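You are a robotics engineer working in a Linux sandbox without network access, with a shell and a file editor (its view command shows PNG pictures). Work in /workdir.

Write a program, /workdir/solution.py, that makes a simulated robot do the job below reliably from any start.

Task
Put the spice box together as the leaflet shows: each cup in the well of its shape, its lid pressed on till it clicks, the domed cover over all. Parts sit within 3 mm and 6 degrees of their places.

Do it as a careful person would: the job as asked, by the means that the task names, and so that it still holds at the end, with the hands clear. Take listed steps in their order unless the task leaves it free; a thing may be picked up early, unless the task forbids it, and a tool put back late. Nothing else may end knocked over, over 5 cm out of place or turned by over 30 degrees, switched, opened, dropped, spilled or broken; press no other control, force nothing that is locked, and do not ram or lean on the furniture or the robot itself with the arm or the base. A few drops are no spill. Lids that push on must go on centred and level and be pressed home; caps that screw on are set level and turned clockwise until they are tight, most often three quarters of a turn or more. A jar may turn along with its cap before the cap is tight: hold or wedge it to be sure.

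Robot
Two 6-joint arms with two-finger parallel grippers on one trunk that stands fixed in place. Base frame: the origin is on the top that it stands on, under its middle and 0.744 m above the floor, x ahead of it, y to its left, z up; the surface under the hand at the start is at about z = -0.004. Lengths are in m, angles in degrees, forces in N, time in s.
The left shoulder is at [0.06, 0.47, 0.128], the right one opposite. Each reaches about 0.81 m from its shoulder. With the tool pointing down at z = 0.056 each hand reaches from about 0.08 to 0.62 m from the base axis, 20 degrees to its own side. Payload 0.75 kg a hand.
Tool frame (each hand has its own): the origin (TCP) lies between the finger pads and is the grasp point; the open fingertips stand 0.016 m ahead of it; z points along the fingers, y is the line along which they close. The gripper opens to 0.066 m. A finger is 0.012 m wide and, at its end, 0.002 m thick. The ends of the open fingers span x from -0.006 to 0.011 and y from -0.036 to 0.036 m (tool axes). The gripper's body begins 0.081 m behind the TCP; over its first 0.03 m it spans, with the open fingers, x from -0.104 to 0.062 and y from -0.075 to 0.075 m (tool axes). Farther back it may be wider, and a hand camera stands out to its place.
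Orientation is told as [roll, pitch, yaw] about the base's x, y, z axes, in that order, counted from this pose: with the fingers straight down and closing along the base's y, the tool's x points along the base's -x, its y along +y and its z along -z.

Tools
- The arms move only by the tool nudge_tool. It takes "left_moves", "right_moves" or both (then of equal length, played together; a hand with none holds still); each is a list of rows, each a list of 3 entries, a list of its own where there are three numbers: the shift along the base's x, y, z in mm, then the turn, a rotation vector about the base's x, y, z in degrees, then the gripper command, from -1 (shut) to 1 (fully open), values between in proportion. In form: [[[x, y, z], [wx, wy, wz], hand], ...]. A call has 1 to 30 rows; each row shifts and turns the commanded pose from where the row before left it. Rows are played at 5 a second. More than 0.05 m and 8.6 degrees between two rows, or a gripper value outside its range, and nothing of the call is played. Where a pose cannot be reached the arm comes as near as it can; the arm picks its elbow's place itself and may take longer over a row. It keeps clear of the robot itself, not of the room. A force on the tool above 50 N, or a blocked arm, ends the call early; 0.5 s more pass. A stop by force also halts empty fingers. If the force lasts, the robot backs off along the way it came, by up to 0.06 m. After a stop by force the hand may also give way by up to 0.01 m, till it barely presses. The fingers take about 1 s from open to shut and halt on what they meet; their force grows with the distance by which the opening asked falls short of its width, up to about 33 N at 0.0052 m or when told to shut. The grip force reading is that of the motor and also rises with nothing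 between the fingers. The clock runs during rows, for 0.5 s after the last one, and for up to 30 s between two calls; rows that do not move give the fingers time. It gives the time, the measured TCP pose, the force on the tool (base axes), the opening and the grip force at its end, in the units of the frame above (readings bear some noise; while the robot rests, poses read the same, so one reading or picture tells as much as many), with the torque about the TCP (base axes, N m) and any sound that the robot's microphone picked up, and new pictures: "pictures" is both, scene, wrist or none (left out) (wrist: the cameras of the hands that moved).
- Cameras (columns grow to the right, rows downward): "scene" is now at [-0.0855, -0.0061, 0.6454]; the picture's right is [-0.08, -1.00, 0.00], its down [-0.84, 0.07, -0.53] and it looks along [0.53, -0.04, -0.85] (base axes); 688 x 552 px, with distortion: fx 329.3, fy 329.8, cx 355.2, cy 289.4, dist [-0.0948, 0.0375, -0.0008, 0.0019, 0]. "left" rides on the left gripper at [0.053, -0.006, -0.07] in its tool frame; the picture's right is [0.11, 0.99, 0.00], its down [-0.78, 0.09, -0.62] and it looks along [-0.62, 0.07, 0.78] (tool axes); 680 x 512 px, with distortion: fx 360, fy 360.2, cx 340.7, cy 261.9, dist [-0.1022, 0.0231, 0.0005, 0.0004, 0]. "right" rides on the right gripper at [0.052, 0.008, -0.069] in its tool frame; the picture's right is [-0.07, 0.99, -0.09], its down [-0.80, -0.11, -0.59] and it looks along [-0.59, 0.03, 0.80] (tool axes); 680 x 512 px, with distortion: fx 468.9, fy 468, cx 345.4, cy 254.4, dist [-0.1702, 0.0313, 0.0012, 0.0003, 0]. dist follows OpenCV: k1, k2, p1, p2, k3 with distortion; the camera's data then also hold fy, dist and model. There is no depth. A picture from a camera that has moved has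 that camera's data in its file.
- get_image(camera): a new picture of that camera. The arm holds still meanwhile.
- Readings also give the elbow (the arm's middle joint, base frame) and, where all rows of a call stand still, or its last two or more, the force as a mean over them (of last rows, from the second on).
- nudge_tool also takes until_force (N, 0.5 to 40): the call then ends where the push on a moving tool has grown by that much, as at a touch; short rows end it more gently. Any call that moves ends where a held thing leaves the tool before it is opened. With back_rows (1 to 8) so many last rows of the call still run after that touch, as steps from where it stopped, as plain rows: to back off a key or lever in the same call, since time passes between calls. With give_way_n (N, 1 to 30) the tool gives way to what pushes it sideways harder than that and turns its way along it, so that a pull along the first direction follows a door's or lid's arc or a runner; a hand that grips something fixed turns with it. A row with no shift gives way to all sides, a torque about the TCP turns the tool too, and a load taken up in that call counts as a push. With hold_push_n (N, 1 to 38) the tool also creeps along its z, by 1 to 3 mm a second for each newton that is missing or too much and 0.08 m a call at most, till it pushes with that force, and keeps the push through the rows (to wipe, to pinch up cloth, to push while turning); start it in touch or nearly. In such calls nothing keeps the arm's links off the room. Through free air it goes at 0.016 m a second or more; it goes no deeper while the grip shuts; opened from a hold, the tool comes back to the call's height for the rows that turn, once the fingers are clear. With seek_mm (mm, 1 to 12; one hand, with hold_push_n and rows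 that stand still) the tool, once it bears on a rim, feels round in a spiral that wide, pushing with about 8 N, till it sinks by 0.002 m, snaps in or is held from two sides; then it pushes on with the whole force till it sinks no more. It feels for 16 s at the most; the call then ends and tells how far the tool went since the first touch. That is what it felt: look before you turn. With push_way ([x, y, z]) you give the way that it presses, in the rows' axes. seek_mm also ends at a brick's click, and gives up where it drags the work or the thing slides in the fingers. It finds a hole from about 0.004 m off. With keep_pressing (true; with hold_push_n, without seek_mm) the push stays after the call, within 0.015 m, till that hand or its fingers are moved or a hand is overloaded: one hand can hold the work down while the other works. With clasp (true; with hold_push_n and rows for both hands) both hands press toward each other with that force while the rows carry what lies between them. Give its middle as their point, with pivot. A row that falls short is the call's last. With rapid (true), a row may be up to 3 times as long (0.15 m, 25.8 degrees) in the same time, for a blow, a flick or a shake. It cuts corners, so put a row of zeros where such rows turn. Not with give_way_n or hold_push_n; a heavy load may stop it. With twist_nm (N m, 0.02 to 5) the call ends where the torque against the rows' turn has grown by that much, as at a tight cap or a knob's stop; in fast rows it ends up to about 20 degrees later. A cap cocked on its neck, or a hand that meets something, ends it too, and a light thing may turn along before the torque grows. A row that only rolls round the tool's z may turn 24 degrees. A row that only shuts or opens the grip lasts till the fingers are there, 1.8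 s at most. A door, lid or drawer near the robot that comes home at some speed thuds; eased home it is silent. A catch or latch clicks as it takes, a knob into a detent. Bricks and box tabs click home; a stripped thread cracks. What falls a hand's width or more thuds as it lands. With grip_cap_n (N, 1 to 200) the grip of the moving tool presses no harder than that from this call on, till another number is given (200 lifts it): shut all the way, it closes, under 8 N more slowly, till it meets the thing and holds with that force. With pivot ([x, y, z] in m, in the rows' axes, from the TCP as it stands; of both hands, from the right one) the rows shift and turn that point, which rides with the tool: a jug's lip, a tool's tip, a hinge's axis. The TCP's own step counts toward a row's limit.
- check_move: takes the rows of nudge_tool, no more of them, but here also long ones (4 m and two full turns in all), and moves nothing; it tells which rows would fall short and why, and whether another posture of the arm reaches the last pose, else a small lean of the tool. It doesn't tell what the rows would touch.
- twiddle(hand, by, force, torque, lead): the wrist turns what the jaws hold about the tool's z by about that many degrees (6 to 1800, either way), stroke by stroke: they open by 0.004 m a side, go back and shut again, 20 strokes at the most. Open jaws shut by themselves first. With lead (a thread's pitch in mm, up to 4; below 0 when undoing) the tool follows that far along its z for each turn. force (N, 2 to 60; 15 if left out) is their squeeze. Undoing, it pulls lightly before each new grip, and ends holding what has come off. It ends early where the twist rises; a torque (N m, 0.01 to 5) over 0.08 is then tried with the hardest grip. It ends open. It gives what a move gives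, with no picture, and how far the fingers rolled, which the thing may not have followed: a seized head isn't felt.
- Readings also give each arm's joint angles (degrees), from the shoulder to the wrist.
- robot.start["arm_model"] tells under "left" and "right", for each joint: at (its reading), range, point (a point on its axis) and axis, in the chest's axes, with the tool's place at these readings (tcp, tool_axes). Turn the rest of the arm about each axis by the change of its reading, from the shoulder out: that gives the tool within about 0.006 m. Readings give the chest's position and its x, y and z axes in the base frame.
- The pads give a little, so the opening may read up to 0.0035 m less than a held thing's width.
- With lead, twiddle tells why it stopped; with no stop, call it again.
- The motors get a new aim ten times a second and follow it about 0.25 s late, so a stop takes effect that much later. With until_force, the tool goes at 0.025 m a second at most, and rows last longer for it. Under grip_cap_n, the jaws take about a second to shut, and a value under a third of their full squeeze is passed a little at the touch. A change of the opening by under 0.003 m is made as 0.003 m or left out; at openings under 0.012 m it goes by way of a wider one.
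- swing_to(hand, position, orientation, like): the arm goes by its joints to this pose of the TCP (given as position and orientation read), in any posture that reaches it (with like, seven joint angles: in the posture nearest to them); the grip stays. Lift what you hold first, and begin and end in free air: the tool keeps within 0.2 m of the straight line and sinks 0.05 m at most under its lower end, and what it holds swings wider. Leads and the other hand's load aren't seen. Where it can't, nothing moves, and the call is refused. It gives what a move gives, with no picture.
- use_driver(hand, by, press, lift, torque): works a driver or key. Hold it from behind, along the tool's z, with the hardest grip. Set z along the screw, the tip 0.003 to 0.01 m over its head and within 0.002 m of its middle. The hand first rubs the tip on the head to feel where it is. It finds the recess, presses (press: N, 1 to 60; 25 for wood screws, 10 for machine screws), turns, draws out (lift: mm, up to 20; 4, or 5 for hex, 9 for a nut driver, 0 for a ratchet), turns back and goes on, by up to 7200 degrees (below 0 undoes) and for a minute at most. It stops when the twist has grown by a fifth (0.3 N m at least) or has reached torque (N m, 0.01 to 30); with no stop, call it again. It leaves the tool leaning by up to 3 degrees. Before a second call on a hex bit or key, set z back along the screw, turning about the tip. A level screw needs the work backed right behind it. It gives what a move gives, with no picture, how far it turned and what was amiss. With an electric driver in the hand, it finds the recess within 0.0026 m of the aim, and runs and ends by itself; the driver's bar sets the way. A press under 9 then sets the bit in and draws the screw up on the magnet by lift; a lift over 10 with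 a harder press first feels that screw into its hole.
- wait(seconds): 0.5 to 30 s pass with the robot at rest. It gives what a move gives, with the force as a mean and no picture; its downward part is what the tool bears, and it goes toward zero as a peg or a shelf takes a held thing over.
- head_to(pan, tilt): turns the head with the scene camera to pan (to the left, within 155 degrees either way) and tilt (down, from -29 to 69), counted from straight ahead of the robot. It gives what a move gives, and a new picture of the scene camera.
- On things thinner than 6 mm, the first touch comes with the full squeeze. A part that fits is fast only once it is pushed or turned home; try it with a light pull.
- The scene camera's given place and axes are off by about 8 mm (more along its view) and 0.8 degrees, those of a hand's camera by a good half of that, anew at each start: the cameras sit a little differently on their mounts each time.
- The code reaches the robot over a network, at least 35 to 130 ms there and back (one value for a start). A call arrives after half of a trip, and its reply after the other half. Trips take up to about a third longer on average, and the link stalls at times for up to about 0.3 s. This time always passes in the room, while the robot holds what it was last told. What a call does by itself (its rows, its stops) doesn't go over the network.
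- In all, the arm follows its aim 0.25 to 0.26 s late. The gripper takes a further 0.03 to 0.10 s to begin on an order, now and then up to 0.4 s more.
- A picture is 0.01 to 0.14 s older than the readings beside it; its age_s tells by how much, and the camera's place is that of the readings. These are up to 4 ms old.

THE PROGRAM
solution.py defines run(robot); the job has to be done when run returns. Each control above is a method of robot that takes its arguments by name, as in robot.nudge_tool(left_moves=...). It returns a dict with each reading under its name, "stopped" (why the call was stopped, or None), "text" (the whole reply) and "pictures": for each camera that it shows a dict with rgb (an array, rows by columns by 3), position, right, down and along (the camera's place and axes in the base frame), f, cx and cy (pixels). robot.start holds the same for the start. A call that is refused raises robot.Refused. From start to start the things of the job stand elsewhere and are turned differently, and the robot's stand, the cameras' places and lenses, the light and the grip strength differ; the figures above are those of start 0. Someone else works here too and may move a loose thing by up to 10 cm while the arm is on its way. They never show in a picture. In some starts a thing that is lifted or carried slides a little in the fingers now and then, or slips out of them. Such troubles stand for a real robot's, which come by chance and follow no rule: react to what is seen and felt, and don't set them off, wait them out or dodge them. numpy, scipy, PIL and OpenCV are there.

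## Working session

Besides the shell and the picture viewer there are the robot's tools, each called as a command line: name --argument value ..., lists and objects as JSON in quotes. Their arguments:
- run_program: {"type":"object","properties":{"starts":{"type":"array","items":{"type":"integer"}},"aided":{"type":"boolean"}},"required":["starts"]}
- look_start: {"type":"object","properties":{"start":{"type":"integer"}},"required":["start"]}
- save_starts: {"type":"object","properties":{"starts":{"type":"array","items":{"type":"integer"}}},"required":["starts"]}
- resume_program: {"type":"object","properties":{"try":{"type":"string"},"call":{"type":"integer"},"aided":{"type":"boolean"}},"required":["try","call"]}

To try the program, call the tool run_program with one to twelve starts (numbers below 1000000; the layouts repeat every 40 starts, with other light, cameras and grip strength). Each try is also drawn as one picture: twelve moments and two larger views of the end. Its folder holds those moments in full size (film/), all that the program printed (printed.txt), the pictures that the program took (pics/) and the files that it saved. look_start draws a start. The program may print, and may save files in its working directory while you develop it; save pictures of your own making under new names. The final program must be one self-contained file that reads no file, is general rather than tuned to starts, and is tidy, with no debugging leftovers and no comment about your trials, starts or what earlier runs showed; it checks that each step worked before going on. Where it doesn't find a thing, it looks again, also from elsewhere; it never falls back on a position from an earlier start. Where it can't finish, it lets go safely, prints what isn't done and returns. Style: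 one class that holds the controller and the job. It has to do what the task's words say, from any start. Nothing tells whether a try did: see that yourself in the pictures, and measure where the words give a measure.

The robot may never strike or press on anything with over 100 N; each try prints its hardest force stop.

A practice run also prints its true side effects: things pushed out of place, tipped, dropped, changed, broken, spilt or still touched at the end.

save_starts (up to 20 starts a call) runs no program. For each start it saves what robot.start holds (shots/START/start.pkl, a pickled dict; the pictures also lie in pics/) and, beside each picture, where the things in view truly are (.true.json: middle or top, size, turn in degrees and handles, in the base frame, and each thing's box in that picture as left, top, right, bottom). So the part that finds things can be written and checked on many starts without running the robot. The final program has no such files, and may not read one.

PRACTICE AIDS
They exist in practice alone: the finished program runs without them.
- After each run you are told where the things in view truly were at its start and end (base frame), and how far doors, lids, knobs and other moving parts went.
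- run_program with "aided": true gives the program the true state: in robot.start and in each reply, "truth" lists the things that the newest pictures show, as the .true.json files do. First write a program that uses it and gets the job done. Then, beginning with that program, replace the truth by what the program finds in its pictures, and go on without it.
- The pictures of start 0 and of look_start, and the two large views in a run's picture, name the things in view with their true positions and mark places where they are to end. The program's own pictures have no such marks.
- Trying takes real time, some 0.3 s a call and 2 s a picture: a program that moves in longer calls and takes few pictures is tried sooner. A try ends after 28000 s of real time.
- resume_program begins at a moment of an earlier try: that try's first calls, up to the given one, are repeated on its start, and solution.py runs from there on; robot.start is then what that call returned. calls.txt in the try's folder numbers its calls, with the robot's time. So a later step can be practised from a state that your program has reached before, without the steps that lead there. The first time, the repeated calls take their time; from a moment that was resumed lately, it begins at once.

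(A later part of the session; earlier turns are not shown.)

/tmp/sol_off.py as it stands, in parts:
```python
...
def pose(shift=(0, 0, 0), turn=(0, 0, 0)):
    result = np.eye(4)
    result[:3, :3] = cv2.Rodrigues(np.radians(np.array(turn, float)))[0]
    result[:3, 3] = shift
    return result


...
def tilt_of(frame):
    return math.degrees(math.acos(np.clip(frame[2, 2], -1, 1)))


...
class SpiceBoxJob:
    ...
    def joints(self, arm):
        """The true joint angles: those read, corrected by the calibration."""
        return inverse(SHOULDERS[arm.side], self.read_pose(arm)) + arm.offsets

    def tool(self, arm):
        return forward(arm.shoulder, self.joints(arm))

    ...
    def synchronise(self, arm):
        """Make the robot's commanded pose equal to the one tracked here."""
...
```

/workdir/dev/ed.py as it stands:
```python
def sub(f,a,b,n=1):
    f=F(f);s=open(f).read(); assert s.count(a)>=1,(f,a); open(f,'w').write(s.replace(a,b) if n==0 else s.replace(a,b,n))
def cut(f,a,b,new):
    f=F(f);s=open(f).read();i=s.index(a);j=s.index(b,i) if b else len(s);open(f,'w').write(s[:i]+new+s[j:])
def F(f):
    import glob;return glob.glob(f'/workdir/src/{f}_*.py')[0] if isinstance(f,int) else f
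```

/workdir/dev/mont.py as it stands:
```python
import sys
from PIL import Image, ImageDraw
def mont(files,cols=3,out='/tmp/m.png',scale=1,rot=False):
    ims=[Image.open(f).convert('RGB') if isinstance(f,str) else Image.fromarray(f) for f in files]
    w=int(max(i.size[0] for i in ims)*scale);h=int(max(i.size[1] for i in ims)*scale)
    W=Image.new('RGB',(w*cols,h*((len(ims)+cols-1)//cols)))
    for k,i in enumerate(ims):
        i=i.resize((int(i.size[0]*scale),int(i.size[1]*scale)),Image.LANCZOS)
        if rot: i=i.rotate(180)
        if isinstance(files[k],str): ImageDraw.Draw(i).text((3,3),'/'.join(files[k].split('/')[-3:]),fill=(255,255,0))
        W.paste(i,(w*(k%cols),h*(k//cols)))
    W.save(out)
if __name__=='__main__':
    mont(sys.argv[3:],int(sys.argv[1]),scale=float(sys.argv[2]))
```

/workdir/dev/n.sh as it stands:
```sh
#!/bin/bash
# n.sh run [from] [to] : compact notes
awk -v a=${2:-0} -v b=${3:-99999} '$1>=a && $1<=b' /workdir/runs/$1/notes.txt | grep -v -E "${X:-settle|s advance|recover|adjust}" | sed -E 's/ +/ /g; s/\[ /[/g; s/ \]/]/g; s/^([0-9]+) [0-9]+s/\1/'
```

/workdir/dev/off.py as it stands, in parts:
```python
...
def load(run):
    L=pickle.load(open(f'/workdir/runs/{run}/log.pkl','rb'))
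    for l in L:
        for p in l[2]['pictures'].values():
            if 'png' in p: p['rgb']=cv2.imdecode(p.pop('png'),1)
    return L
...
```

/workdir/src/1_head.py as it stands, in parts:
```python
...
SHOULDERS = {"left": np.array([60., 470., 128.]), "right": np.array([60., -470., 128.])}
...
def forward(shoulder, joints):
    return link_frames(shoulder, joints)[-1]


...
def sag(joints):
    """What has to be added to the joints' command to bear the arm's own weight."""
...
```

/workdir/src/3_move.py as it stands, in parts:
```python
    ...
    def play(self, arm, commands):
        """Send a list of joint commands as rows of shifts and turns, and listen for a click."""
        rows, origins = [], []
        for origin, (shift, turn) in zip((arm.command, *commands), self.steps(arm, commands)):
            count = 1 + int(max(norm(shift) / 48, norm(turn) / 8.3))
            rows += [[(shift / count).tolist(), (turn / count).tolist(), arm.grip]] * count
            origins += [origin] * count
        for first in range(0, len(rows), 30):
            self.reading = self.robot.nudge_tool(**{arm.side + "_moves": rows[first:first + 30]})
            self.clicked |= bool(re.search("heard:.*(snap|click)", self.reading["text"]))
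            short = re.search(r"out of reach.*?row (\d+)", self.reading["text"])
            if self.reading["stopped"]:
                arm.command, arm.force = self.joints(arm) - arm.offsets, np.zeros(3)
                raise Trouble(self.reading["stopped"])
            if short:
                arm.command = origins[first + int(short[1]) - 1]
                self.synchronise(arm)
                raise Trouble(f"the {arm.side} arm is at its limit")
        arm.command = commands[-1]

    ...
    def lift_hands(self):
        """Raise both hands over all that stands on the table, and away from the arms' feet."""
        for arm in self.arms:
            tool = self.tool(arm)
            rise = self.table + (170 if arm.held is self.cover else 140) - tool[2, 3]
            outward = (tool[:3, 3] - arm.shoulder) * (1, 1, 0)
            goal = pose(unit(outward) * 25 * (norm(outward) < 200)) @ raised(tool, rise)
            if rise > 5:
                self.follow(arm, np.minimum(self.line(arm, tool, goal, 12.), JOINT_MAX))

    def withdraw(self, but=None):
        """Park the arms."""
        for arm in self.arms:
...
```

```bash
cd /workdir/dev; cat > /tmp/a.py <<'E'
import sys;sys.path.insert(0,'/workdir/dev')
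from off import *
import os
for d in sorted(glob.glob('/workdir/runs/02[0-3]_*'))+sorted(glob.glob('/workdir/runs/01[6-9]_*')):
    try: V,fits,calls,end=pickle.load(open(d+'/log.pkl','rb'))
    except Exception as e: continue
    for i,(n,name,k,o) in enumerate(calls):
        if name=='nudge_tool' and o.get('stopped'):
            s='left' if 'left_moves' in k else 'right'
            def J(o): return np.delete(np.array(o[s+'_joint angles']),2)
            def sagxyz(o): 
                j=J(o);return (forward(SHOULDERS[s],j+sag(j))-forward(SHOULDERS[s],j))[:3,3]
            cmd=np.array(o[s+'_position'])*1000
            print(os.path.basename(d),n,s,'F',o[s+'_contact_force'],'sag',sagxyz(o),o['stopped'][:70])
            for n2,name2,k2,o2 in calls[i+1:i+7]:
                if name2=='swing_to':break
                if name2=='nudge_tool' and s+'_moves' in k2:
                    cmd=cmd+np.sum([r[0] for r in k2[s+'_moves']],0)
                    print('    ',n2,'pos-(cmd-sag)',np.array(o2[s+'_position'])*1000-cmd+sagxyz(o2),'F',o2[s+'_contact_force'])
E
python3 /tmp/a.py; sed -n 1,60p /workdir/src/2_init.py; grep -n "def sag" -A8 /workdir/src/1_head.py
```

```text
020_start3 520 left F [1.8, -3.4, 0.9] sag [ 0.64  1.54 10.99] stopped in row 5 (left hand): the held thing left the tool; the comman
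     521 pos-(cmd-sag) [ 1.36  1.06 10.81] F [5.3, -7.4, 2.0]
     522 pos-(cmd-sag) [ 0.56 -1.16 14.71] F [-8.5, 16.5, -5.6]
     524 pos-(cmd-sag) [ 3.3  -1.53 11.92] F [5.0, -1.4, 3.6]
021_start50 250 left F [-0.7, 1.2, 0.4] sag [-0.1   3.81  5.04] stopped in row 5 (left hand): the held thing left the tool; the comman
     251 pos-(cmd-sag) [-0.1   3.81  5.04] F [0.2, 2.1, -0.1]
     252 pos-(cmd-sag) [-0.31  4.71 -1.63] F [-0.2, 0.5, -6.0]
     254 pos-(cmd-sag) [ 1.72 -5.19  5.67] F [5.3, -2.3, 3.9]
023_start13 153 left F [1.6, -1.2, 2.2] sag [ 2.09  2.39 14.36] stopped in row 6 (left hand): the force on the tool passed its limit a
     154 pos-(cmd-sag) [ 2.18  2.28 14.67] F [2.6, -2.6, 0.3]
     155 pos-(cmd-sag) [0.8  2.4  0.19] F [-1.6, 1.1, -5.6]
     156 pos-(cmd-sag) [-0.21 -0.68  1.49] F [8.3, -8.8, -2.4]
     157 pos-(cmd-sag) [ 0.13 -1.61  4.82] F [8.8, -8.7, -1.2]
023_start51 552 right F [1.5, 0.6, 0.7] sag [2.91 1.1  4.07] stopped in row 5 (right hand): the held thing left the tool; the comma
     553 pos-(cmd-sag) [2.81 1.3  4.07] F [1.1, 1.1, 0.2]
     554 pos-(cmd-sag) [ 0.91  0.37 -1.44] F [-0.8, -0.5, -5.5]
     556 pos-(cmd-sag) [4.77 1.73 6.15] F [5.4, 0.8, 3.6]
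023_start52 179 left F [1.1, 3.1, 1.4] sag [1.26 3.36 2.99] stopped in row 5 (left hand): the held thing left the tool; the comman
     180 pos-(cmd-sag) [0.96 3.65 2.99] F [-0.4, 3.0, -0.4]
     181 pos-(cmd-sag) [ 0.62  3.68 -3.32] F [0.0, 0.4, -4.7]
     183 pos-(cmd-sag) [ 2.89 -4.5   3.44] F [3.9, -2.3, 1.2]
023_start53 287 right F [2.9, 3.8, 1.6] sag [ 2.15  2.29 15.28] stopped in row 4 (right hand): the force on the tool passed its limit 
     288 pos-(cmd-sag) [ 1.85  2.59 15.28] F [0.8, 1.8, -0.3]
     289 pos-(cmd-sag) [1.14 1.1  3.84] F [-3.4, -4.9, -5.1]
     290 pos-(cmd-sag) [5.57 1.09 5.75] F [17.5, 19.7, 3.4]
     291 pos-(cmd-sag) [5.49 2.32 4.58] F [9.7, 12.9, 4.0]
023_start54 260 right F [1.0, 1.0, 0.7] sag [ 2.12  2.38 14.66] stopped in row 6 (right hand): the force on the tool passed its limit 
     261 pos-(cmd-sag) [ 2.59  3.45 16.31] F [6.3, 6.3, 2.2]
     262 pos-(cmd-sag) [0.37 1.09 2.42] F [-0.4, 1.0, -5.6]
     263 pos-(cmd-sag) [0.55 4.88 5.44] F [11.3, 13.6, -0.4]
     264 pos-(cmd-sag) [-0.84  3.99  4.09] F [-7.0, -8.0, -3.1]
016_start3 358 left F [1.8, -2.8, 0.1] sag [2.27 2.58 3.91] stopped in row 7 (left hand): the held thing left the tool; the comman
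     359 pos-(cmd-sag) [1.77 3.08 3.99] F [-1.6, 0.7, -0.1]
     360 pos-(cmd-sag) [ 0.18  3.94 -2.25] F [2.3, -1.3, -6.4]
018_start10 145 left F [0.7, 0.5, 0.2] sag [1.16 2.43 8.7 ] stopped in row 6 (left hand): the held thing left the tool; the comman
     146 pos-(cmd-sag) [1.37 2.04 8.7 ] F [1.6, -2.6, 1.5]
     147 pos-(cmd-sag) [ 0.2   3.29 -2.66] F [0.7, -0.2, -5.7]
     149 pos-(cmd-sag) [ 2.72 -3.18 10.64] F [5.3, -3.0, 3.9]
class SpiceBoxJob:
    """The controller and the job."""

    def __init__(self, robot):
        self.robot = robot
        self.reading = robot.start
        self.scale, self.table = 1., -4.
        self.head_error = np.eye(4)
        self.base, self.cover = make_part("base"), make_part("cover")
        self.cups = {shape: make_part("cup", shape) for shape in SHAPES}
        self.lids = {shape: make_part("lid", shape) for shape in SHAPES}
        self.parts = [self.base, *self.cups.values(), *self.lids.values(), self.cover]
        self.leaflet = self.grey = self.blue = None
        self.table_edges, self.strays = [], []
        self.base_is_rough = self.clicked = False
        self.arms = []
        for side, shoulder in SHOULDERS.items():
            arm = SimpleNamespace(side=side, shoulder=shoulder, offsets=np.zeros(6),
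                                  mount_error=np.eye(4), grip=1., held=None, in_hand=None,
                                  bias=np.zeros(6), force=np.zeros(3), setbacks=[])
            arm.command = self.joints(arm)
            camera = self.camera_pose(robot.start["pictures"][side])
            arm.mount = inv(self.read_pose(arm)) @ camera
            self.arms.append(arm)

    # ---- Readings

    def read_pose(self, arm):
        roll, pitch, yaw = self.reading[arm.side + "_orientation"]
        place = np.array(self.reading[arm.side + "_position"]) * 1000
        return pose(place, (0, 0, yaw)) @ pose(turn=(0, pitch, 0)) @ pose(turn=(roll, 0, 0)) @ DOWN

    def joints(self, arm):
        """The true joint angles: those read, corrected by the calibration."""
        return inverse(SHOULDERS[arm.side], self.read_pose(arm)) + arm.offsets

    def tool(self, arm):
        return forward(arm.shoulder, self.joints(arm))

    def opening(self, arm):
        return self.reading[arm.side + "_grip_width"] * 1000

    def holder(self, part):
        return next((arm for arm in self.arms if arm.held is part), None)

    @staticmethod
    def camera_pose(picture):
        left, _, right = np.linalg.svd(np.array([picture[k] for k in ("right", "down", "along")]).T)
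        result = pose(np.array(picture["position"]) * 1000)
        result[:3, :3] = left @ right
        return result

150:def sag(joints):
151-    """What has to be added to the joints' command to bear the arm's own weight."""
152-    upper, fore, roll, pitch = np.radians([joints[1], joints[1] + joints[2], joints[3], joints[4]])
153-    sin, cos = math.sin, math.cos
154-    out = sin(fore) * cos(pitch) + cos(fore) * sin(pitch) * cos(roll)
155-    return np.array([0, -.78 * sin(upper) - .5 * sin(fore) - .08 * out, -.6 * sin(fore) - .1 * out,
156-                     .69 * sin(fore) * sin(pitch) * sin(roll),
157-                     -.43 * (cos(fore) * sin(pitch) + sin(fore) * cos(pitch) * cos(roll)), 0])
158-
```

```bash
cd /workdir/dev; cat > /tmp/e.py <<'E'
import sys;sys.path.insert(0,'/workdir/dev')
from ed import *
sub(3,"""                arm.command, arm.force = self.joints(arm) - arm.offsets, np.zeros(3)
""","""                arm.command = self.joints(arm) - arm.offsets + sag(self.joints(arm))
                arm.force = np.zeros(3)
""")
sub(3,"""JOINT_MAX))

    def withdraw""","""JOINT_MAX))
                self.synchronise(arm)

    def withdraw""")
E
python3 /tmp/e.py; X='adjust|settle' ./n.sh 023_start80 170 345 | cut -c1-160
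```

```text
172 track round cup q0.85/145 [-0.4 -0.1 0.] [0. -0.2 -0.] z1.9
174 track round cup q0.98/161 [0.1 -0.3 -0.4] [-0.1 -0.3 0.] z1.6
177 held 3 q0.83/131 [-0.4 1.2 0.1] [0.3 -0.5 -0.] pinch [3.9 0.4 7.1] w37.8
181 held 3 q0.87/136 [-0.5 0. -0.1] [-0.1 0.3 0.] pinch [4.2 0.2 7.3] w37.6
181 track base q0.96/138 [-0.5 0.6 0.2] [-0. -0. 0.1] z-0.0
183 held 3 q0.87/136 [-0. -0. 0.] [0.1 0.1 0.] pinch [4.2 0.2 7.2] w37.6
183 track base q0.91/137 [0.2 0.2 0.1] [-0. -0. 0.1] z0.1
188 press 6.0 0 [-0.1 0.1 8.1] F [0.1 -3.2 9.8]
189 press 11 [0.1 -0.1 5.5] F [-2.4 5.3 13.9]
191 held 3 q0.92/124 [-0.2 -0.1 0.3] [0.1 0.1 0.] pinch [4.3 -0. 7.] w37.6
191 seat put_in q0.92 [0.4 5.8 0.1]
195 advance round cup
200 PLAN round cup left e3.1 lean-12 final [118.1 16.4] [118.3 16.7] 1.0s
202 press_cup left round cup
203 track base q0.91/229 [0.1 -0.1 0.1] [0. 0. -0.4] z0.2
203 seat look_over q0.91 [0.8 4.8 1.2]
208 press 8 [-1.5 -1.1 9.5] F [-0.8 -4. 2.6]
209 press 12 [0.7 0.1 7.2] F [-4. 4.1 11.8]
210 press 14 [2.2 -0.4 5.6] F [0.5 -0.5 15.]
211 press 16 [2.4 -1.4 4.6] F [4.4 -2.7 18.2]
212 press 18 [2.3 -1.4 4.5] F [5.8 -9.8 20.6]
213 press 22 [2.2 -1.3 4.4] F [4.6 -2.3 21.9]
214 press 26 [1.7 -0.5 3.9] F [4.1 0.5 24.5]
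215 press 30 [1.7 -0.5 3.9] F [3.1 0.9 27.9]
216 press 34 [1.8 -0.7 3.5] F [4.2 -6. 33.3]
217 press 38 [1.7 -0.6 3.3] F [5. -9.7 38.7]
223 track base q0.90/255 [-0.3 0.4 0.1] [0. -0. -0.1] z0.2
223 seat look_over q0.94 [0.8 1.6 4.9]
223 seat check_seated q0.94 [0.8 1.6 4.9]
223 !! advance the round cup is not quite home
223 recover
224 advance round cup
229 PLAN round cup left e2.8 lean-12 final [117.7 16.9] [118.3 17.4] 1.0s
231 press_cup left round cup
232 track base q0.95/260 [-0.3 -0.3 0.1] [0. 0. 0.1] z0.3
232 seat look_over q0.84 [0.7 1.4 5.2]
236 press 8 [0.8 -1. 3.9] F [3.2 -12.8 2.8]
237 press 10 [0.5 -0.5 3.4] F [3.6 -9. 15.6]
238 press 14 [0.5 -0.5 3.4] F [3.1 -5.2 19.2]
239 press 18 [0.5 -0.6 3.4] F [0. 4.1 20.4]
240 press 22 [0.5 -0.7 3.3] F [2. -1.5 24.3]
241 press 26 [0.5 -0.7 3.3] F [-0.3 6.1 26.8]
242 press 30 [0.3 -1. 3.] F [0.4 4.8 31.4]
243 press 34 [0.4 -0.9 2.9] F [-1.1 4.5 31.8]
244 press 38 [0.3 -1. 2.7] F [1.7 -8.5 40.2]
250 track base q0.90/275 [0.1 0.2 0.2] [0.2 -0. 0.1] z0.6
250 seat look_over q0.88 [0.7 1.6 5.1]
250 seat check_seated q0.88 [0.7 1.6 5.1]
250 !! advance the round cup is not quite home
250 recover
251 advance round cup
256 PLAN round cup left e3.3 lean-12 final [117.3 17.1] [118. 17.2] 1.5s
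258 press_cup left round cup
259 track base q0.95/238 [0.5 -0.5 -0.4] [0. 0. 0.] z0.2
259 seat look_over q0.88 [0.6 0.4 4.6]
266 press 8 [0.7 -0.8 4.2] F [2.1 -3.8 2.2]
267 press 10 [0.5 -0.4 3.6] F [0. 5.9 12.8]
268 press 12 [0.4 -0.2 3.5] F [0.6 -1.5 16.]
269 press 16 [0.4 -0.2 3.4] F [-0.1 -1.1 19.4]
270 press 20 [0.4 -0.3 3.3] F [0.6 0.4 23.]
271 press 24 [0.4 -0.3 3.4] F [-0.3 1.6 23.8]
272 press 28 [0.4 -0.4 3.3] F [1.4 -4.6 30.4]
273 press 32 [0.4 -0.4 3.4] F [-1. 6.1 29.6]
274 press 36 [0.5 -0.5 3.3] F [-1.6 10.4 32.9]
275 press 40 [0.6 -0.5 3.3] F [-2. 0.7 38.6]
281 track base q0.91/254 [-0.1 0.2 0.1] [0. -0. -0.1] z0.3
281 seat look_over q0.90 [0.9 1.5 4.9]
281 seat check_seated q0.90 [0.9 1.5 4.9]
281 !! advance the round cup is not quite home
281 recover
282 advance round cup
287 PLAN round cup left e4.0 lean-12 final [117.5 16.8] [118.3 16.9] 10.2s
291 track round cup q0.72/105 [1.9 -1.7 -0.8] [0.1 0. -0.] z5.9
293 track round cup q0.64/94 [0.1 0.2 -0.] [0. 0. 0.] z5.9
298 held 3 q0.90/123 [-2.2 1.7 0.3] [3. 4. 0.] pinch [3. 0.2 9.2] w38.5
302 held 3 q0.96/150 [-0.8 -0.7 -1.1] [-1.6 3.4 0.] pinch [2.3 0.5 10.2] w37.8
302 track base q0.10/14 [-1.3 0.8 -0.2] [-0. 0.1 -1.4] z0.1
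302 !! advance the base is not where it was
302 recover
303 advance round cup
310 track base q0.96/310 [-0.9 -0.1 0.2] [-0.2 0.1 0.7] z0.2
314 PLAN round cup left e2.9 lean-11 final [232.2 472.8] [110.6 25.1] 6.6s
317 held 3 q0.88/138 [-0.7 -0.1 -0.2] [0.1 0.3 0.] pinch [2.7 0.1 10.5] w37.6
317 track base q0.95/139 [-0.2 0.8 0.] [-0. -0. -0.] z0.2
319 held 3 q0.86/132 [0.3 -0. 0.] [-0.3 -0.4 -0.] pinch [2.6 0.2 10.5] w37.6
319 track base q0.92/145 [0. 0.2 -0.2] [-0. -0.1 0.] z0.0
324 press 6.0 0 [0.3 0.1 9.1] F [-0.3 -1.8 9.4]
325 press 11 [0.4 0.3 6.7] F [-0.8 5.3 11.8]
327 held 3 q0.87/116 [0.3 -0.7 0.2] [-0.4 0. -0.] pinch [2.1 -0.1 10.2] w37.6
327 seat put_in q0.86 [0.7 6.8 0.6]
331 advance round cup
336 PLAN round cup left e4.5 lean-24 final [111.1 25.7] [110.5 26.1] 10.1s
338 press_cup left round cup
339 track base q0.91/268 [0.2 -0.1 0.6] [0.1 -0.1 -0.2] z0.6
339 seat look_over q0.74 [3. 6.7 5.9]
343 press 8 [0.4 -1. 9.5] F [-1. 1.9 13.2]
344 press 10 [0.7 -1. 9.1] F [-1.2 8.1 11.7]
345 press 14 [2.5 -1.3 6.4] F [4.2 -8.7 16.9]
```

```bash
cd /workdir/dev; X='adjust|settle' ./n.sh 023_start80 345 400 | cut -c1-160 | head -40; cat > /tmp/a.py <<'E'
import sys;sys.path.insert(0,'/workdir/dev')
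from off import *
import os
for d in sorted(glob.glob('/workdir/runs/02[0-3]_*')):
    try: V,fits,calls,end=pickle.load(open(d+'/log.pkl','rb'))
    except Exception as e: continue
    VV={v[0]['n']:v for v in V}
    notes=open(d+'/notes.txt').read().split('\n')
    ns=[int(l.split()[0]) for l in notes if 'seat check_seated' in l]
    for n,pn,guess,spread,reach,T,q,c,w,parts in fits:
        if w=='look_over' and 'cup' in pn and n in ns:
            side=VV[n][0]['arm']
            o=[c for c in calls if c[0]<n and c[1]=='nudge_tool'][-1][3]
            r,p,y=o[side+'_orientation'];tool=pose((0,0,0),(0,0,y))@pose(turn=(0,p,0))@pose(turn=(r,0,0))
            if tilt_of(tool)>6 or tilt_of(T)>2.5:
                print(os.path.basename(d),n,pn,side,'q%.2f'%q,'tool up',np.degrees(tool[:2,2]).round(1),'cup up',np.degrees(T[:2,2]).round(1),'close dir',tool[:2,1])
E
python3 /tmp/a.py
```

```text
345 press 14 [2.5 -1.3 6.4] F [4.2 -8.7 16.9]
346 press 16 [1.9 -0.9 5.8] F [2.8 1.3 18.3]
347 press 18 [1.8 -0.8 5.7] F [5.8 -8.2 22.6]
348 press 22 [1.8 -0.8 5.5] F [1.6 3.2 24.]
349 press 26 [1.7 -0.8 5.3] F [0.9 1.3 26.2]
350 press 30 [1.6 -0.6 4.8] F [5.2 -6.7 32.8]
351 press 32 [1.5 -0.7 4.5] F [4.2 -2.1 36.9]
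352 press 36 [1.6 -0.6 4.2] F [4.5 -7.2 41.1]
358 track base q0.90/272 [-0.5 0.8 -0.1] [0.1 0. -0.5] z0.5
358 seat look_over q0.89 [0.6 0.3 3.8]
358 seat check_seated q0.89 [0.6 0.3 3.8]
358 sits round cup q0.87/124 [0. 0. 0.] [-0. 0. 0.]
358 advance oval cup
363 PLAN oval cup left e0.6 lean-0 final [295.1 220.7] [184.7 -21.8] 1.2s
367 track oval cup q0.85/143 [-0.8 -0.4 -0.2] [-0.1 -0.5 -0.5] z3.2
369 track oval cup q0.82/137 [0.2 0.1 -0.4] [-0.1 -0.5 0.4] z2.8
373 held 3 q0.81/123 [-0.1 0.6 -0.3] [0.1 -0.9 -0.2] pinch [4.2 0.6 9.8] w29.5
377 held 3 q0.93/138 [-0.6 0.1 -0.6] [0.3 -0.6 0.4] pinch [3.7 -0.1 10.4] w29.5
377 track base q0.84/114 [-0.3 -1.1 1.2] [0.2 0.4 0.] z1.7
379 held 3 q0.91/136 [0.4 -0.1 0.] [-0.1 -0.1 -0.7] pinch [3.8 0.2 10.4] w29.5
379 track base q0.77/77 [0.2 -0.2 -0.2] [0. 0. 0.1] z1.6
384 press 6.0 0 [-0.1 -0. 7.3] F [-0.5 0.9 8.1]
385 press 11 [0.2 -0.3 5.5] F [-1.6 2.4 14.3]
387 held 3 q0.91/116 [-0. -0.1 0.7] [0.1 -0.1 0.5] pinch [3.7 0.2 9.7] w29.5
387 seat put_in q0.91 [0.5 6.1 0.4]
391 advance oval cup
396 PLAN oval cup left e0.3 lean-0 final [184.6 -23.5] [184.6 -23.] 1.4s
398 press_cup left oval cup
399 track base q0.80/165 [0.3 0.2 -1.3] [0.2 -0.3 0.4] z0.2
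399 seat look_over q0.93 [0.9 7.2 1.1]
020_start13 130 square cup left q0.91 tool up [1.  8.8] cup up [-0.1  3.3] close dir [ 0.99 -0.11]
020_start13 250 oval cup left q0.98 tool up [-16.8  15.5] cup up [-0.5 -0.4] close dir [0.76 0.64]
020_start13 308 hexagonal cup left q0.84 tool up [-5.9  9. ] cup up [-2.   2.3] close dir [0.92 0.4 ]
020_start14 227 round cup right q0.93 tool up [-6.5 -7.6] cup up [0.1 0.5] close dir [-0.81  0.59]
020_start18 199 round cup left q0.98 tool up [-3.9 -4.9] cup up [ 0.4 -1.1] close dir [0.85 0.52]
020_start3 130 square cup left q0.91 tool up [13.7  0.5] cup up [0.  0.7] close dir [-0.23  0.97]
020_start5 257 oval cup right q0.91 tool up [-0.6  1.3] cup up [-3.3  1.3] close dir [-0.7  -0.71]
```

```bash
cd /workdir; cat src/1_head.py; cat src/7_choose.py
```

```text
"""Put the spice box together: cups into their wells, lids pressed on, the cover over all.

Lengths are in mm and angles in degrees. A pose is a 4x4 matrix, in the robot's base frame
unless said otherwise. A part's own frame has its origin under its middle and z up.
"""
import contextlib
import itertools
import math
import re
from collections import namedtuple
from types import SimpleNamespace

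import cv2
import numpy as np
from numpy.linalg import inv, norm
from scipy.optimize import least_squares
from scipy.spatial import ConvexHull

# The arms: base yaw, shoulder, elbow, forearm roll, wrist pitch, wrist roll.
SHOULDERS = {"left": np.array([60., 470., 128.]), "right": np.array([60., -470., 128.])}
UPPER_ARM, FOREARM, HAND = 305.94, 300., 199.7
JOINT_MIN = np.array([-150., -70., 18., -110., 15., -168.])
JOINT_MAX = np.array([150., 78., 160., 110., 121., 168.])
FRICTION = np.array([.28, .7, .42, .1, .12, .3])  # how far a joint trails its command
SOFTNESS = np.array([.6, .185, .215, 1.2, .9, 2.])  # how far it gives way per N m
PARKED = np.array([0., -25., 120., 0., 85., 0.])
DOWN = np.diag([-1., 1., -1., 1.])  # the tool with its fingers straight down
PINCH = np.array([4., 0., 9.])  # where the fingers hold a part, in the tool's frame
OPEN = 66.
HAND_BALLS = np.array(  # x, y, z, radius: the gripper's body, its camera and the wrist
    [(x, y, -97, 16) for x in (-90, -55, -20, 15, 50) for y in (-62, -31, 0, 31, 62)]
    + [(66, -14, -76, 22), (66, 14, -76, 22), (-95, 0, -135, 34), (0, 0, -140, 45),
       (0, 0, -200, 45)], float)
FINGER_BALLS = [(0, 14, 2), (8, 14, 2), (3, 0, 5), (3, -18, 10), (2, -45, 18)]  # x, z, radius
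MAST = [(0, 0, 54, 44), (0, 0, 44, 56), (0, 0, 33, 100), (-5, 0, 20, 160), (-25, 0, 20, 240),
        (-50, 0, 22, 340), (-80, 0, 25, 900)]  # x, y, radius, top
ARM_FOOT = np.array([160., 368., 92.])  # the front, inner, upper corner of an arm's foot

# The parts at their usual size. A shape: half length, half width, corners, greatest radius,
# the turn that repeats it and the turn between two ways to grip it.
Shape = namedtuple("Shape", "length width corners radius repeat grip_step")
SHAPES = {"square": Shape(17.1, 17.1, 4, 23.2, 90, 90),
          "round": Shape(19.95, 19.95, 0, 20, 15, 15),
          "oval": Shape(22.3, 15.6, 0, 22.3, 180, 90),
          "hexagonal": Shape(18.5, 18.5, 6, 21.3, 60, 60)}  # in the leaflet's order
WELLS = {"square": (1, 1, 0), "round": (-1, 1, 0), "oval": (1, -1, 45), "hexagonal": (-1, -1, 0)}
WELL_PITCH, WELL_PLAY, WELL_FLOOR = 32.3, .9, 5.
HEIGHTS = {"base": 16., "cup": 34.05, "lid": 19.7, "cover": 97.}
WALL, FLOOR, PLUG, PLATE = 1.2, 1.6, 4., 6.5  # a cup's wall and floor, a lid's plug and plate
BASE_PROFILE = [(77.8, 0.), (79.5, 1.5), (79.5, 6.9), (78.5, 8.8)]
PLATE_PROFILE = [(74.5, 8.8), (74.5, 16.)]
DOME_PROFILE = [(78., .5), (77.9, 43.8), (73.7, 51.2), (69.6, 55.6), (64., 59.6), (50., 63.5),
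                (25., 68.5)]
COVER_KNOB = [(9.3, 79.6), (11.3, 82.1), (11.4, 92.1), (10.3, 94.8), (8.4, 96.6)]
LID_KNOB = [(5.9, 9.9), (6.8, 11.5), (6.8, 17.3), (6.3, 18.6), (5.2, 19.6)]

# How high a part is gripped, how far over its seat it is brought, how deep it goes in, and the
# forces in N with which the grip pushes it there.
Handling = namedtuple("Handling", "grip hover entry pushes")
HANDLING = {"cup": Handling(24., 46., 11., (11,)),
            "lid": Handling(15.5, 40., 4., (10, 17, 24, 29, 33, 37, 40, 43, 46)),
            "cover": Handling(84., 62., 7.2, (10,))}
LEANS = np.array([0., -12., 12., -24., 24., -36., 36.])
TURNS = np.arange(0, 360, 15)
DETOURS = [  # how high a way leads, how far it is drawn in toward the shoulder, how far forward
    (100, 0, 0), (100, .3, 0), (150, 0, 0), (150, .3, 0), (100, .6, 0), (150, .6, 0), (200, 0, 0),
    (200, .3, 0), (200, .6, 0), (130, 0, 70), (130, 0, 140), (170, .2, 140), (170, .2, 210),
    (150, 1, 0), (200, 1, 0), (260, .5, 0), (0, 0, 0)]
COVER_WEIGHT = 3.5  # N
GAPE = 14.  # how much wider than a part the fingers open
RELAY_EFFORT = 4.  # what it counts to set a part down and take it anew
SETBACK_EFFORT = 1.5  # what it counts to try a posture again after trouble in it
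PLAIN, HOLE, FACE, RIM = range(4)  # edges: any, darker inside, redder inside, a thin bright bead
ROUND = np.arange(48) * np.pi / 24


class Trouble(Exception):
    """A step did not work out and has to be looked at again."""


def pose(shift=(0, 0, 0), turn=(0, 0, 0)):
    result = np.eye(4)
    result[:3, :3] = cv2.Rodrigues(np.radians(np.array(turn, float)))[0]
    result[:3, 3] = shift
    return result


def turn_of(frame):
    return np.degrees(cv2.Rodrigues(frame[:3, :3].copy())[0].ravel())


def yaw_of(frame):
    return math.degrees(math.atan2(frame[1, 0], frame[0, 0]))


def tilt_of(frame):
    return math.degrees(math.acos(np.clip(frame[2, 2], -1, 1)))


def apply(frame, points):
    return points @ frame[:3, :3].T + frame[:3, 3]


def raised(frame, height):
    return pose((0, 0, height)) @ frame


def spin(angle):
    return pose(turn=(0, 0, angle))


def upright(frame):
    return pose(frame[:3, 3], (0, 0, yaw_of(frame)))


def between(start, end, share):
    result = pose(turn=turn_of(end @ inv(start)) * share) @ start
    result[:3, 3] = start[:3, 3] + (end[:3, 3] - start[:3, 3]) * share
    return result


def unit(vectors):
    return vectors / np.maximum(norm(vectors, axis=-1, keepdims=True), 1e-9)


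def link_frames(shoulder, joints):
    """The frames at the six joints and, last, the tool's."""
    frames = [pose(shoulder, (0, 0, joints[0]))]
    for length, axis, angle in zip((0, UPPER_ARM, FOREARM, 0, 0), (1, 1, 2, 1, 2), joints[1:]):
        frames.append(frames[-1] @ pose((0, 0, length), np.eye(3)[axis] * angle))
    return frames + [frames[-1] @ pose((0, 0, HAND))]


def forward(shoulder, joints):
    return link_frames(shoulder, joints)[-1]


def inverse(shoulder, tool, least_bend=0.):
    """Joint angles for a tool pose; out of reach, the arm points at it with the least bend."""
    x, y, z = tool[:3, 3] - HAND * tool[:3, 2] - shoulder
    cosine = (x * x + y * y + z * z - UPPER_ARM ** 2 - FOREARM ** 2) / (2 * UPPER_ARM * FOREARM)
    elbow = max(math.acos(max(-1., min(1., cosine))), math.radians(least_bend))
    lean = math.atan2(FOREARM * math.sin(elbow), UPPER_ARM + FOREARM * math.cos(elbow))
    arm = np.degrees([math.atan2(y, x), math.atan2(math.hypot(x, y), z) - lean, elbow])
    wrist = (pose(turn=(0, 0, arm[0])) @ pose(turn=(0, arm[1] + arm[2], 0))).T @ tool
    rolls = np.degrees(np.arctan2([wrist[1, 2], wrist[2, 1]], [wrist[0, 2], -wrist[2, 0]]))
    return np.array([*arm, rolls[0], tilt_of(wrist), rolls[1]])


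def sag(joints):
    """What has to be added to the joints' command to bear the arm's own weight."""
    upper, fore, roll, pitch = np.radians([joints[1], joints[1] + joints[2], joints[3], joints[4]])
    sin, cos = math.sin, math.cos
    out = sin(fore) * cos(pitch) + cos(fore) * sin(pitch) * cos(roll)
    return np.array([0, -.78 * sin(upper) - .5 * sin(fore) - .08 * out, -.6 * sin(fore) - .1 * out,
                     .69 * sin(fore) * sin(pitch) * sin(roll),
                     -.43 * (cos(fore) * sin(pitch) + sin(fore) * cos(pitch) * cos(roll)), 0])


def arm_balls(shoulder, joints, opening):
    """The forearm, the hand and the fingers as balls: x, y, z, radius."""
    frames = link_frames(shoulder, joints)
    forearm = np.linspace([*frames[2][:3, 3], 40], [*frames[3][:3, 3], 40], 5)
    fingers = np.array([(x, sign * (opening / 2 + radius), z, radius)
                        for x, z, radius in FINGER_BALLS for sign in (1, -1)])
    return forearm, *(np.c_[apply(frames[-1], balls[:, :3]), balls[:, 3]]
                      for balls in (HAND_BALLS, fingers))


def tool_at(place, yaw, lean, point=PINCH):
    """The tool pose that brings a point of the tool to a place; lean > 0 lowers the camera."""
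    return pose(place, (0, 0, yaw)) @ pose(turn=(0, -lean, 0)) @ DOWN @ pose(-point)


def hovering(part, tool, empty=True):
    """Where the tool stops on its way to a pose at a part, with empty fingers or holding it."""
    height = HANDLING[part.kind].hover
    return tool @ pose((10, 0, -height)) if empty else raised(tool, height)


def ring(radius, height):
    return np.c_[radius * np.cos(ROUND), radius * np.sin(ROUND), np.full(len(ROUND), height)]


def outline(shape, height, grow=0.):
    """Points round an ellipse, or round a polygon with blunt corners and a flat toward y."""
    length, width, corners, radius, _, _ = SHAPES[shape]
    if not corners:
        return ring(1, height) * (length + grow, width + grow, 1)
    half = np.pi / corners
    off_flat = (ROUND - np.pi / 2 + half) % (2 * half) - half
    return ring(np.minimum((width + grow) / np.cos(off_flat), radius + grow), height)


def solid(*point_sets):
    """The convex body round some points: its corners and the planes of its faces."""
    hull = ConvexHull(np.vstack(point_sets))
    return SimpleNamespace(points=hull.points[hull.vertices],
                           planes=np.unique(hull.equations.round(4), axis=0))


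def turned(profile):
    return solid(*(ring(*step) for step in profile))


def well_pose(shape, scale=1.):
    x, y, yaw = WELLS[shape]
    return pose(np.array([x * WELL_PITCH, y * WELL_PITCH, WELL_FLOOR]) * scale, (0, 0, yaw))


def make_part(kind, shape=None):
    """A part's model: convex solids, those whose outline shows, loops of edges, and its mouth."""
    top, mouth = HEIGHTS[kind], None
    if kind == "base":
        solids = [turned(BASE_PROFILE), turned(PLATE_PROFILE)]
        outlined = [turned(BASE_PROFILE + PLATE_PROFILE)]
        loops = [(apply(well_pose(well), outline(well, top - WELL_FLOOR, WELL_PLAY)), HOLE)
                 for well in WELLS]
    elif kind == "cup":
        solids = outlined = [solid(outline(shape, 0), outline(shape, top))]
        mouth = solid(outline(shape, top - 1, -2 * WALL), outline(shape, top, -2 * WALL))
        loops = [(outline(shape, top - .25, -WALL / 2), RIM), (outline(shape, FLOOR, -WALL), PLAIN)]
    elif kind == "lid":
        solids = [solid(outline(shape, PLUG), outline(shape, PLATE)), turned(LID_KNOB)]
        outlined = solids[1:]
        loops = [(ring(*LID_KNOB[-1])[::2], PLAIN), (outline(shape, PLATE, .2), FACE)]
    else:
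        solids = outlined = [turned(DOME_PROFILE), turned(COVER_KNOB)]
        loops = [(ring(*COVER_KNOB[-1]), PLAIN)]
    return SimpleNamespace(
        name=f"{shape} {kind}" if shape else kind, kind=kind, shape=shape, solids=solids,
        outlined=outlined, loops=loops, mouth=mouth, pose=None, seated=kind == "base", presses=0,
        on_base=np.eye(4) if kind == "base" else None,
        repeat=360 if kind == "base" else SHAPES[shape or "round"].repeat)


FINGER = solid([(x, y, 16) for x in (-1, 9.5) for y in (0, 2.5)],
               [(x, y, -42) for x in (-16, 20) for y in (0, 26)],
               [(x, y, -62) for x in (-22, 24) for y in (0, 36)])


def to_pixels(view, points):
    local = apply(inv(view.pose), points)
    depth = np.maximum(local[..., 2], 1.)
    x, y = local[..., 0] / depth, local[..., 1] / depth
    square = np.minimum(x * x + y * y, 3.)
    k1, k2, p1, p2, k3 = view.distortion
    radial = 1 + square * (k1 + square * (k2 + square * k3))
    bent = [x * radial + 2 * p1 * x * y + p2 * (square + 2 * x * x),
            y * radial + 2 * p2 * x * y + p1 * (square + 2 * y * y)]
    return np.stack(bent, -1) * view.focal + view.centre


def to_plane(view, pixels, offset, normal=(0, 0, 1)):
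    """Where the rays through some pixels meet the plane normal . x = offset."""
    bent = ((np.asarray(pixels, float) - view.centre) / view.focal).reshape(-1, 1, 2)
    flat = cv2.undistortPoints(bent, np.eye(3), view.distortion)[:, 0]
    rays = np.c_[flat, np.ones(len(flat))] @ view.pose[:3, :3].T
    eye = view.pose[:3, 3]
    return eye + rays * ((offset - eye @ normal) / (rays @ normal))[:, None]


def sample(image, pixels):
    return cv2.remap(image, pixels.astype(np.float32), None, cv2.INTER_LINEAR)


def hidden(points, eye, planes, grow):
    """Which points a convex solid, grown a little, hides from the eye (all in its frame)."""
    outside = points @ planes[:, :3].T + planes[:, 3] - grow
    slope = (eye - points) @ planes[:, :3].T + 1e-9
    crossing = -outside / slope
    enter = np.where(slope < 0, crossing, 0).max(1)
    leave = np.where(slope > 0, crossing, 1).min(1)
    return np.maximum(enter, 0) < np.minimum(leave, 1)


def disc_middles(points, radius):
    """Where a disc may lie in a patch of points: in its middle, or at an end if it is long."""
    middle = points.mean(0)
    axes = np.linalg.svd(points - middle, full_matrices=False)[2]
    along, across = axes @ (points - middle).T
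    ends = [along.min() + radius, along.max() - radius] if np.ptp(along) > 2.5 * radius else []
    return [middle + axes[0] * shift for shift in (0, *ends) if np.ptp(across) > radius]


def silhouette(points, pixels, spacing):
    """Evenly spaced points, with their tangents, on the outline of a convex solid."""
    corners = points[cv2.convexHull(pixels.astype(np.float32), returnPoints=False).ravel()]
    sides = np.roll(corners, -1, 0) - corners
    begins = np.r_[0, np.cumsum(norm(sides, axis=1))]
    along = np.arange(spacing / 2, begins[-1], spacing)
    index = np.searchsorted(begins, along) - 1
    tangents = unit(sides[index])
    return corners[index] + tangents * (along - begins[index])[:, None], tangents


    # ---- Choosing how to carry a part

    def seat_of(self, part):
        if part.kind == "cup":
            return self.base.pose @ well_pose(part.shape, self.scale)
        if part.kind == "lid":
            rim = self.cups[part.shape].pose @ pose((0, 0, HEIGHTS["cup"] * self.scale))
            return raised(upright(rim), -PLUG * self.scale)
        return raised(self.base.pose, BASE_PROFILE[-1][1] * self.scale)

    def width_of(self, part, grasp):
        """How wide a part is between the fingers; a grasp is a tool pose in the part's frame."""
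        return np.ptp(part.solids[-1].points[:, :2] @ unit(grasp[:2, 1])) * self.scale

    def efforts(self, arm, part, frame, grasps, empty):
        """The effort of each grasp on a part at frame, for each of the TURNS about the part."""
        posts = self.posts(skip=[part])
        opening = self.width_of(part, grasps[0]) + GAPE
        table = np.empty((len(grasps), len(TURNS)))
        for row, column in np.ndindex(table.shape):
            tool = frame @ spin(TURNS[column]) @ grasps[row]
            effort = self.effort(arm, hovering(part, tool, empty), posts, opening)
            if effort < math.inf:
                effort = max(effort, self.effort(arm, tool, posts, opening))
            table[row, column] = effort
        return table

    def free_spots(self, part):
        """Places to set a part down: those near to both shoulders, and some near to the part."""
        radius = np.ptp(part.solids[0].points[:, 0]) / 2 + 22
        grid = np.mgrid[90:520:25, -400:401:25].reshape(2, -1).T
        feet = [(*arm.shoulder[:2], 155, 10) for arm in self.arms]
        posts = np.vstack([self.posts(skip=[part]), feet])
        spots = [spot for spot in grid[self.on_table(grid, radius + 20)]
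                 if self.room(np.array([[*spot, self.table, radius]]), posts) > 0]
        shared = sorted(spots, key=lambda spot: max(norm(spot - foot[:2]) for foot in feet))
        near = sorted(spots, key=lambda spot: norm(spot - part.pose[:2, 3]))
        return [pose((*spot, self.table)) for spot in shared[:8] + shared[8:32:4] + near[:9:3]]

    def easiest_way(self, part):
        """The easiest arm, grasp and goal for a part: its seat, or a spot to take it anew from."""
        def combined(first, second):
            """Efforts of taking and putting, for each turn of the part in between."""
            return first + np.array([np.roll(second, -k, 1) for k in range(len(TURNS))])

        def ways(frame, afterwards, final):
            for arm, own, taking in starts:
                putting = self.efforts(arm, part, frame, own, False)
                total = combined(taking, putting) + afterwards[:, None, None]
                turn, row, column = np.unravel_index(total.argmin(), total.shape)
                yield SimpleNamespace(effort=total.min(), arm=arm, goal=frame @ spin(TURNS[turn]),
                                      grasp=spin(TURNS[column]) @ own[row], final=final)

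        grip = HANDLING[part.kind].grip * self.scale
        grasps = [tool_at((0, 0, grip + abs(lean) / 36), 0, lean) for lean in LEANS]
        step = SHAPES[part.shape].grip_step if part.kind == "cup" else 15
        widths = np.array([self.width_of(part, spin(turn)) for turn in TURNS])
        style = ((LEANS[:, None] / 12) ** 2
                 + np.where(TURNS % step, math.inf, (widths - min(widths)) / 5))
        holder, seat = self.holder(part), self.seat_of(part)
        if holder:
            starts = [(holder, [inv(holder.in_hand)], np.where(TURNS, math.inf, 0)[None])]
        else:
            starts = [(arm, grasps, style + self.efforts(arm, part, part.pose, grasps, True))
                      for arm in self.arms]
        fitting = np.where(TURNS % part.repeat, math.inf, 0)
        options = list(ways(seat, fitting, True))
        if min(way.effort for way in options) > RELAY_EFFORT:
            endings = [(combined(style, self.efforts(arm, part, seat, grasps, False))
                        + fitting[:, None, None]).min(0) for arm in self.arms]
            for spot in self.free_spots(part):
                rest = np.min([combined(ending, self.efforts(arm, part, spot, grasps, True))
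                               for arm, ending in zip(self.arms, endings)], (0, 2, 3))
                options += ways(spot, rest + RELAY_EFFORT, False)
        best = min(options, key=lambda way: way.effort)
        if best.effort == math.inf:
            raise Trouble(f"the {part.name} cannot be brought to its place")
        return best

    def plan(self, part):
        """The easiest way with a part that the robot agrees to."""
        while True:
            way = self.easiest_way(part)
            ends = [(way.goal @ way.grasp, False), (part.pose @ way.grasp, True)]
            if all(self.vet(way.arm, tool) and self.vet(way.arm, hovering(part, tool, empty))
                   for tool, empty in ends[:1 if way.arm.held else 2]):
                return way
```

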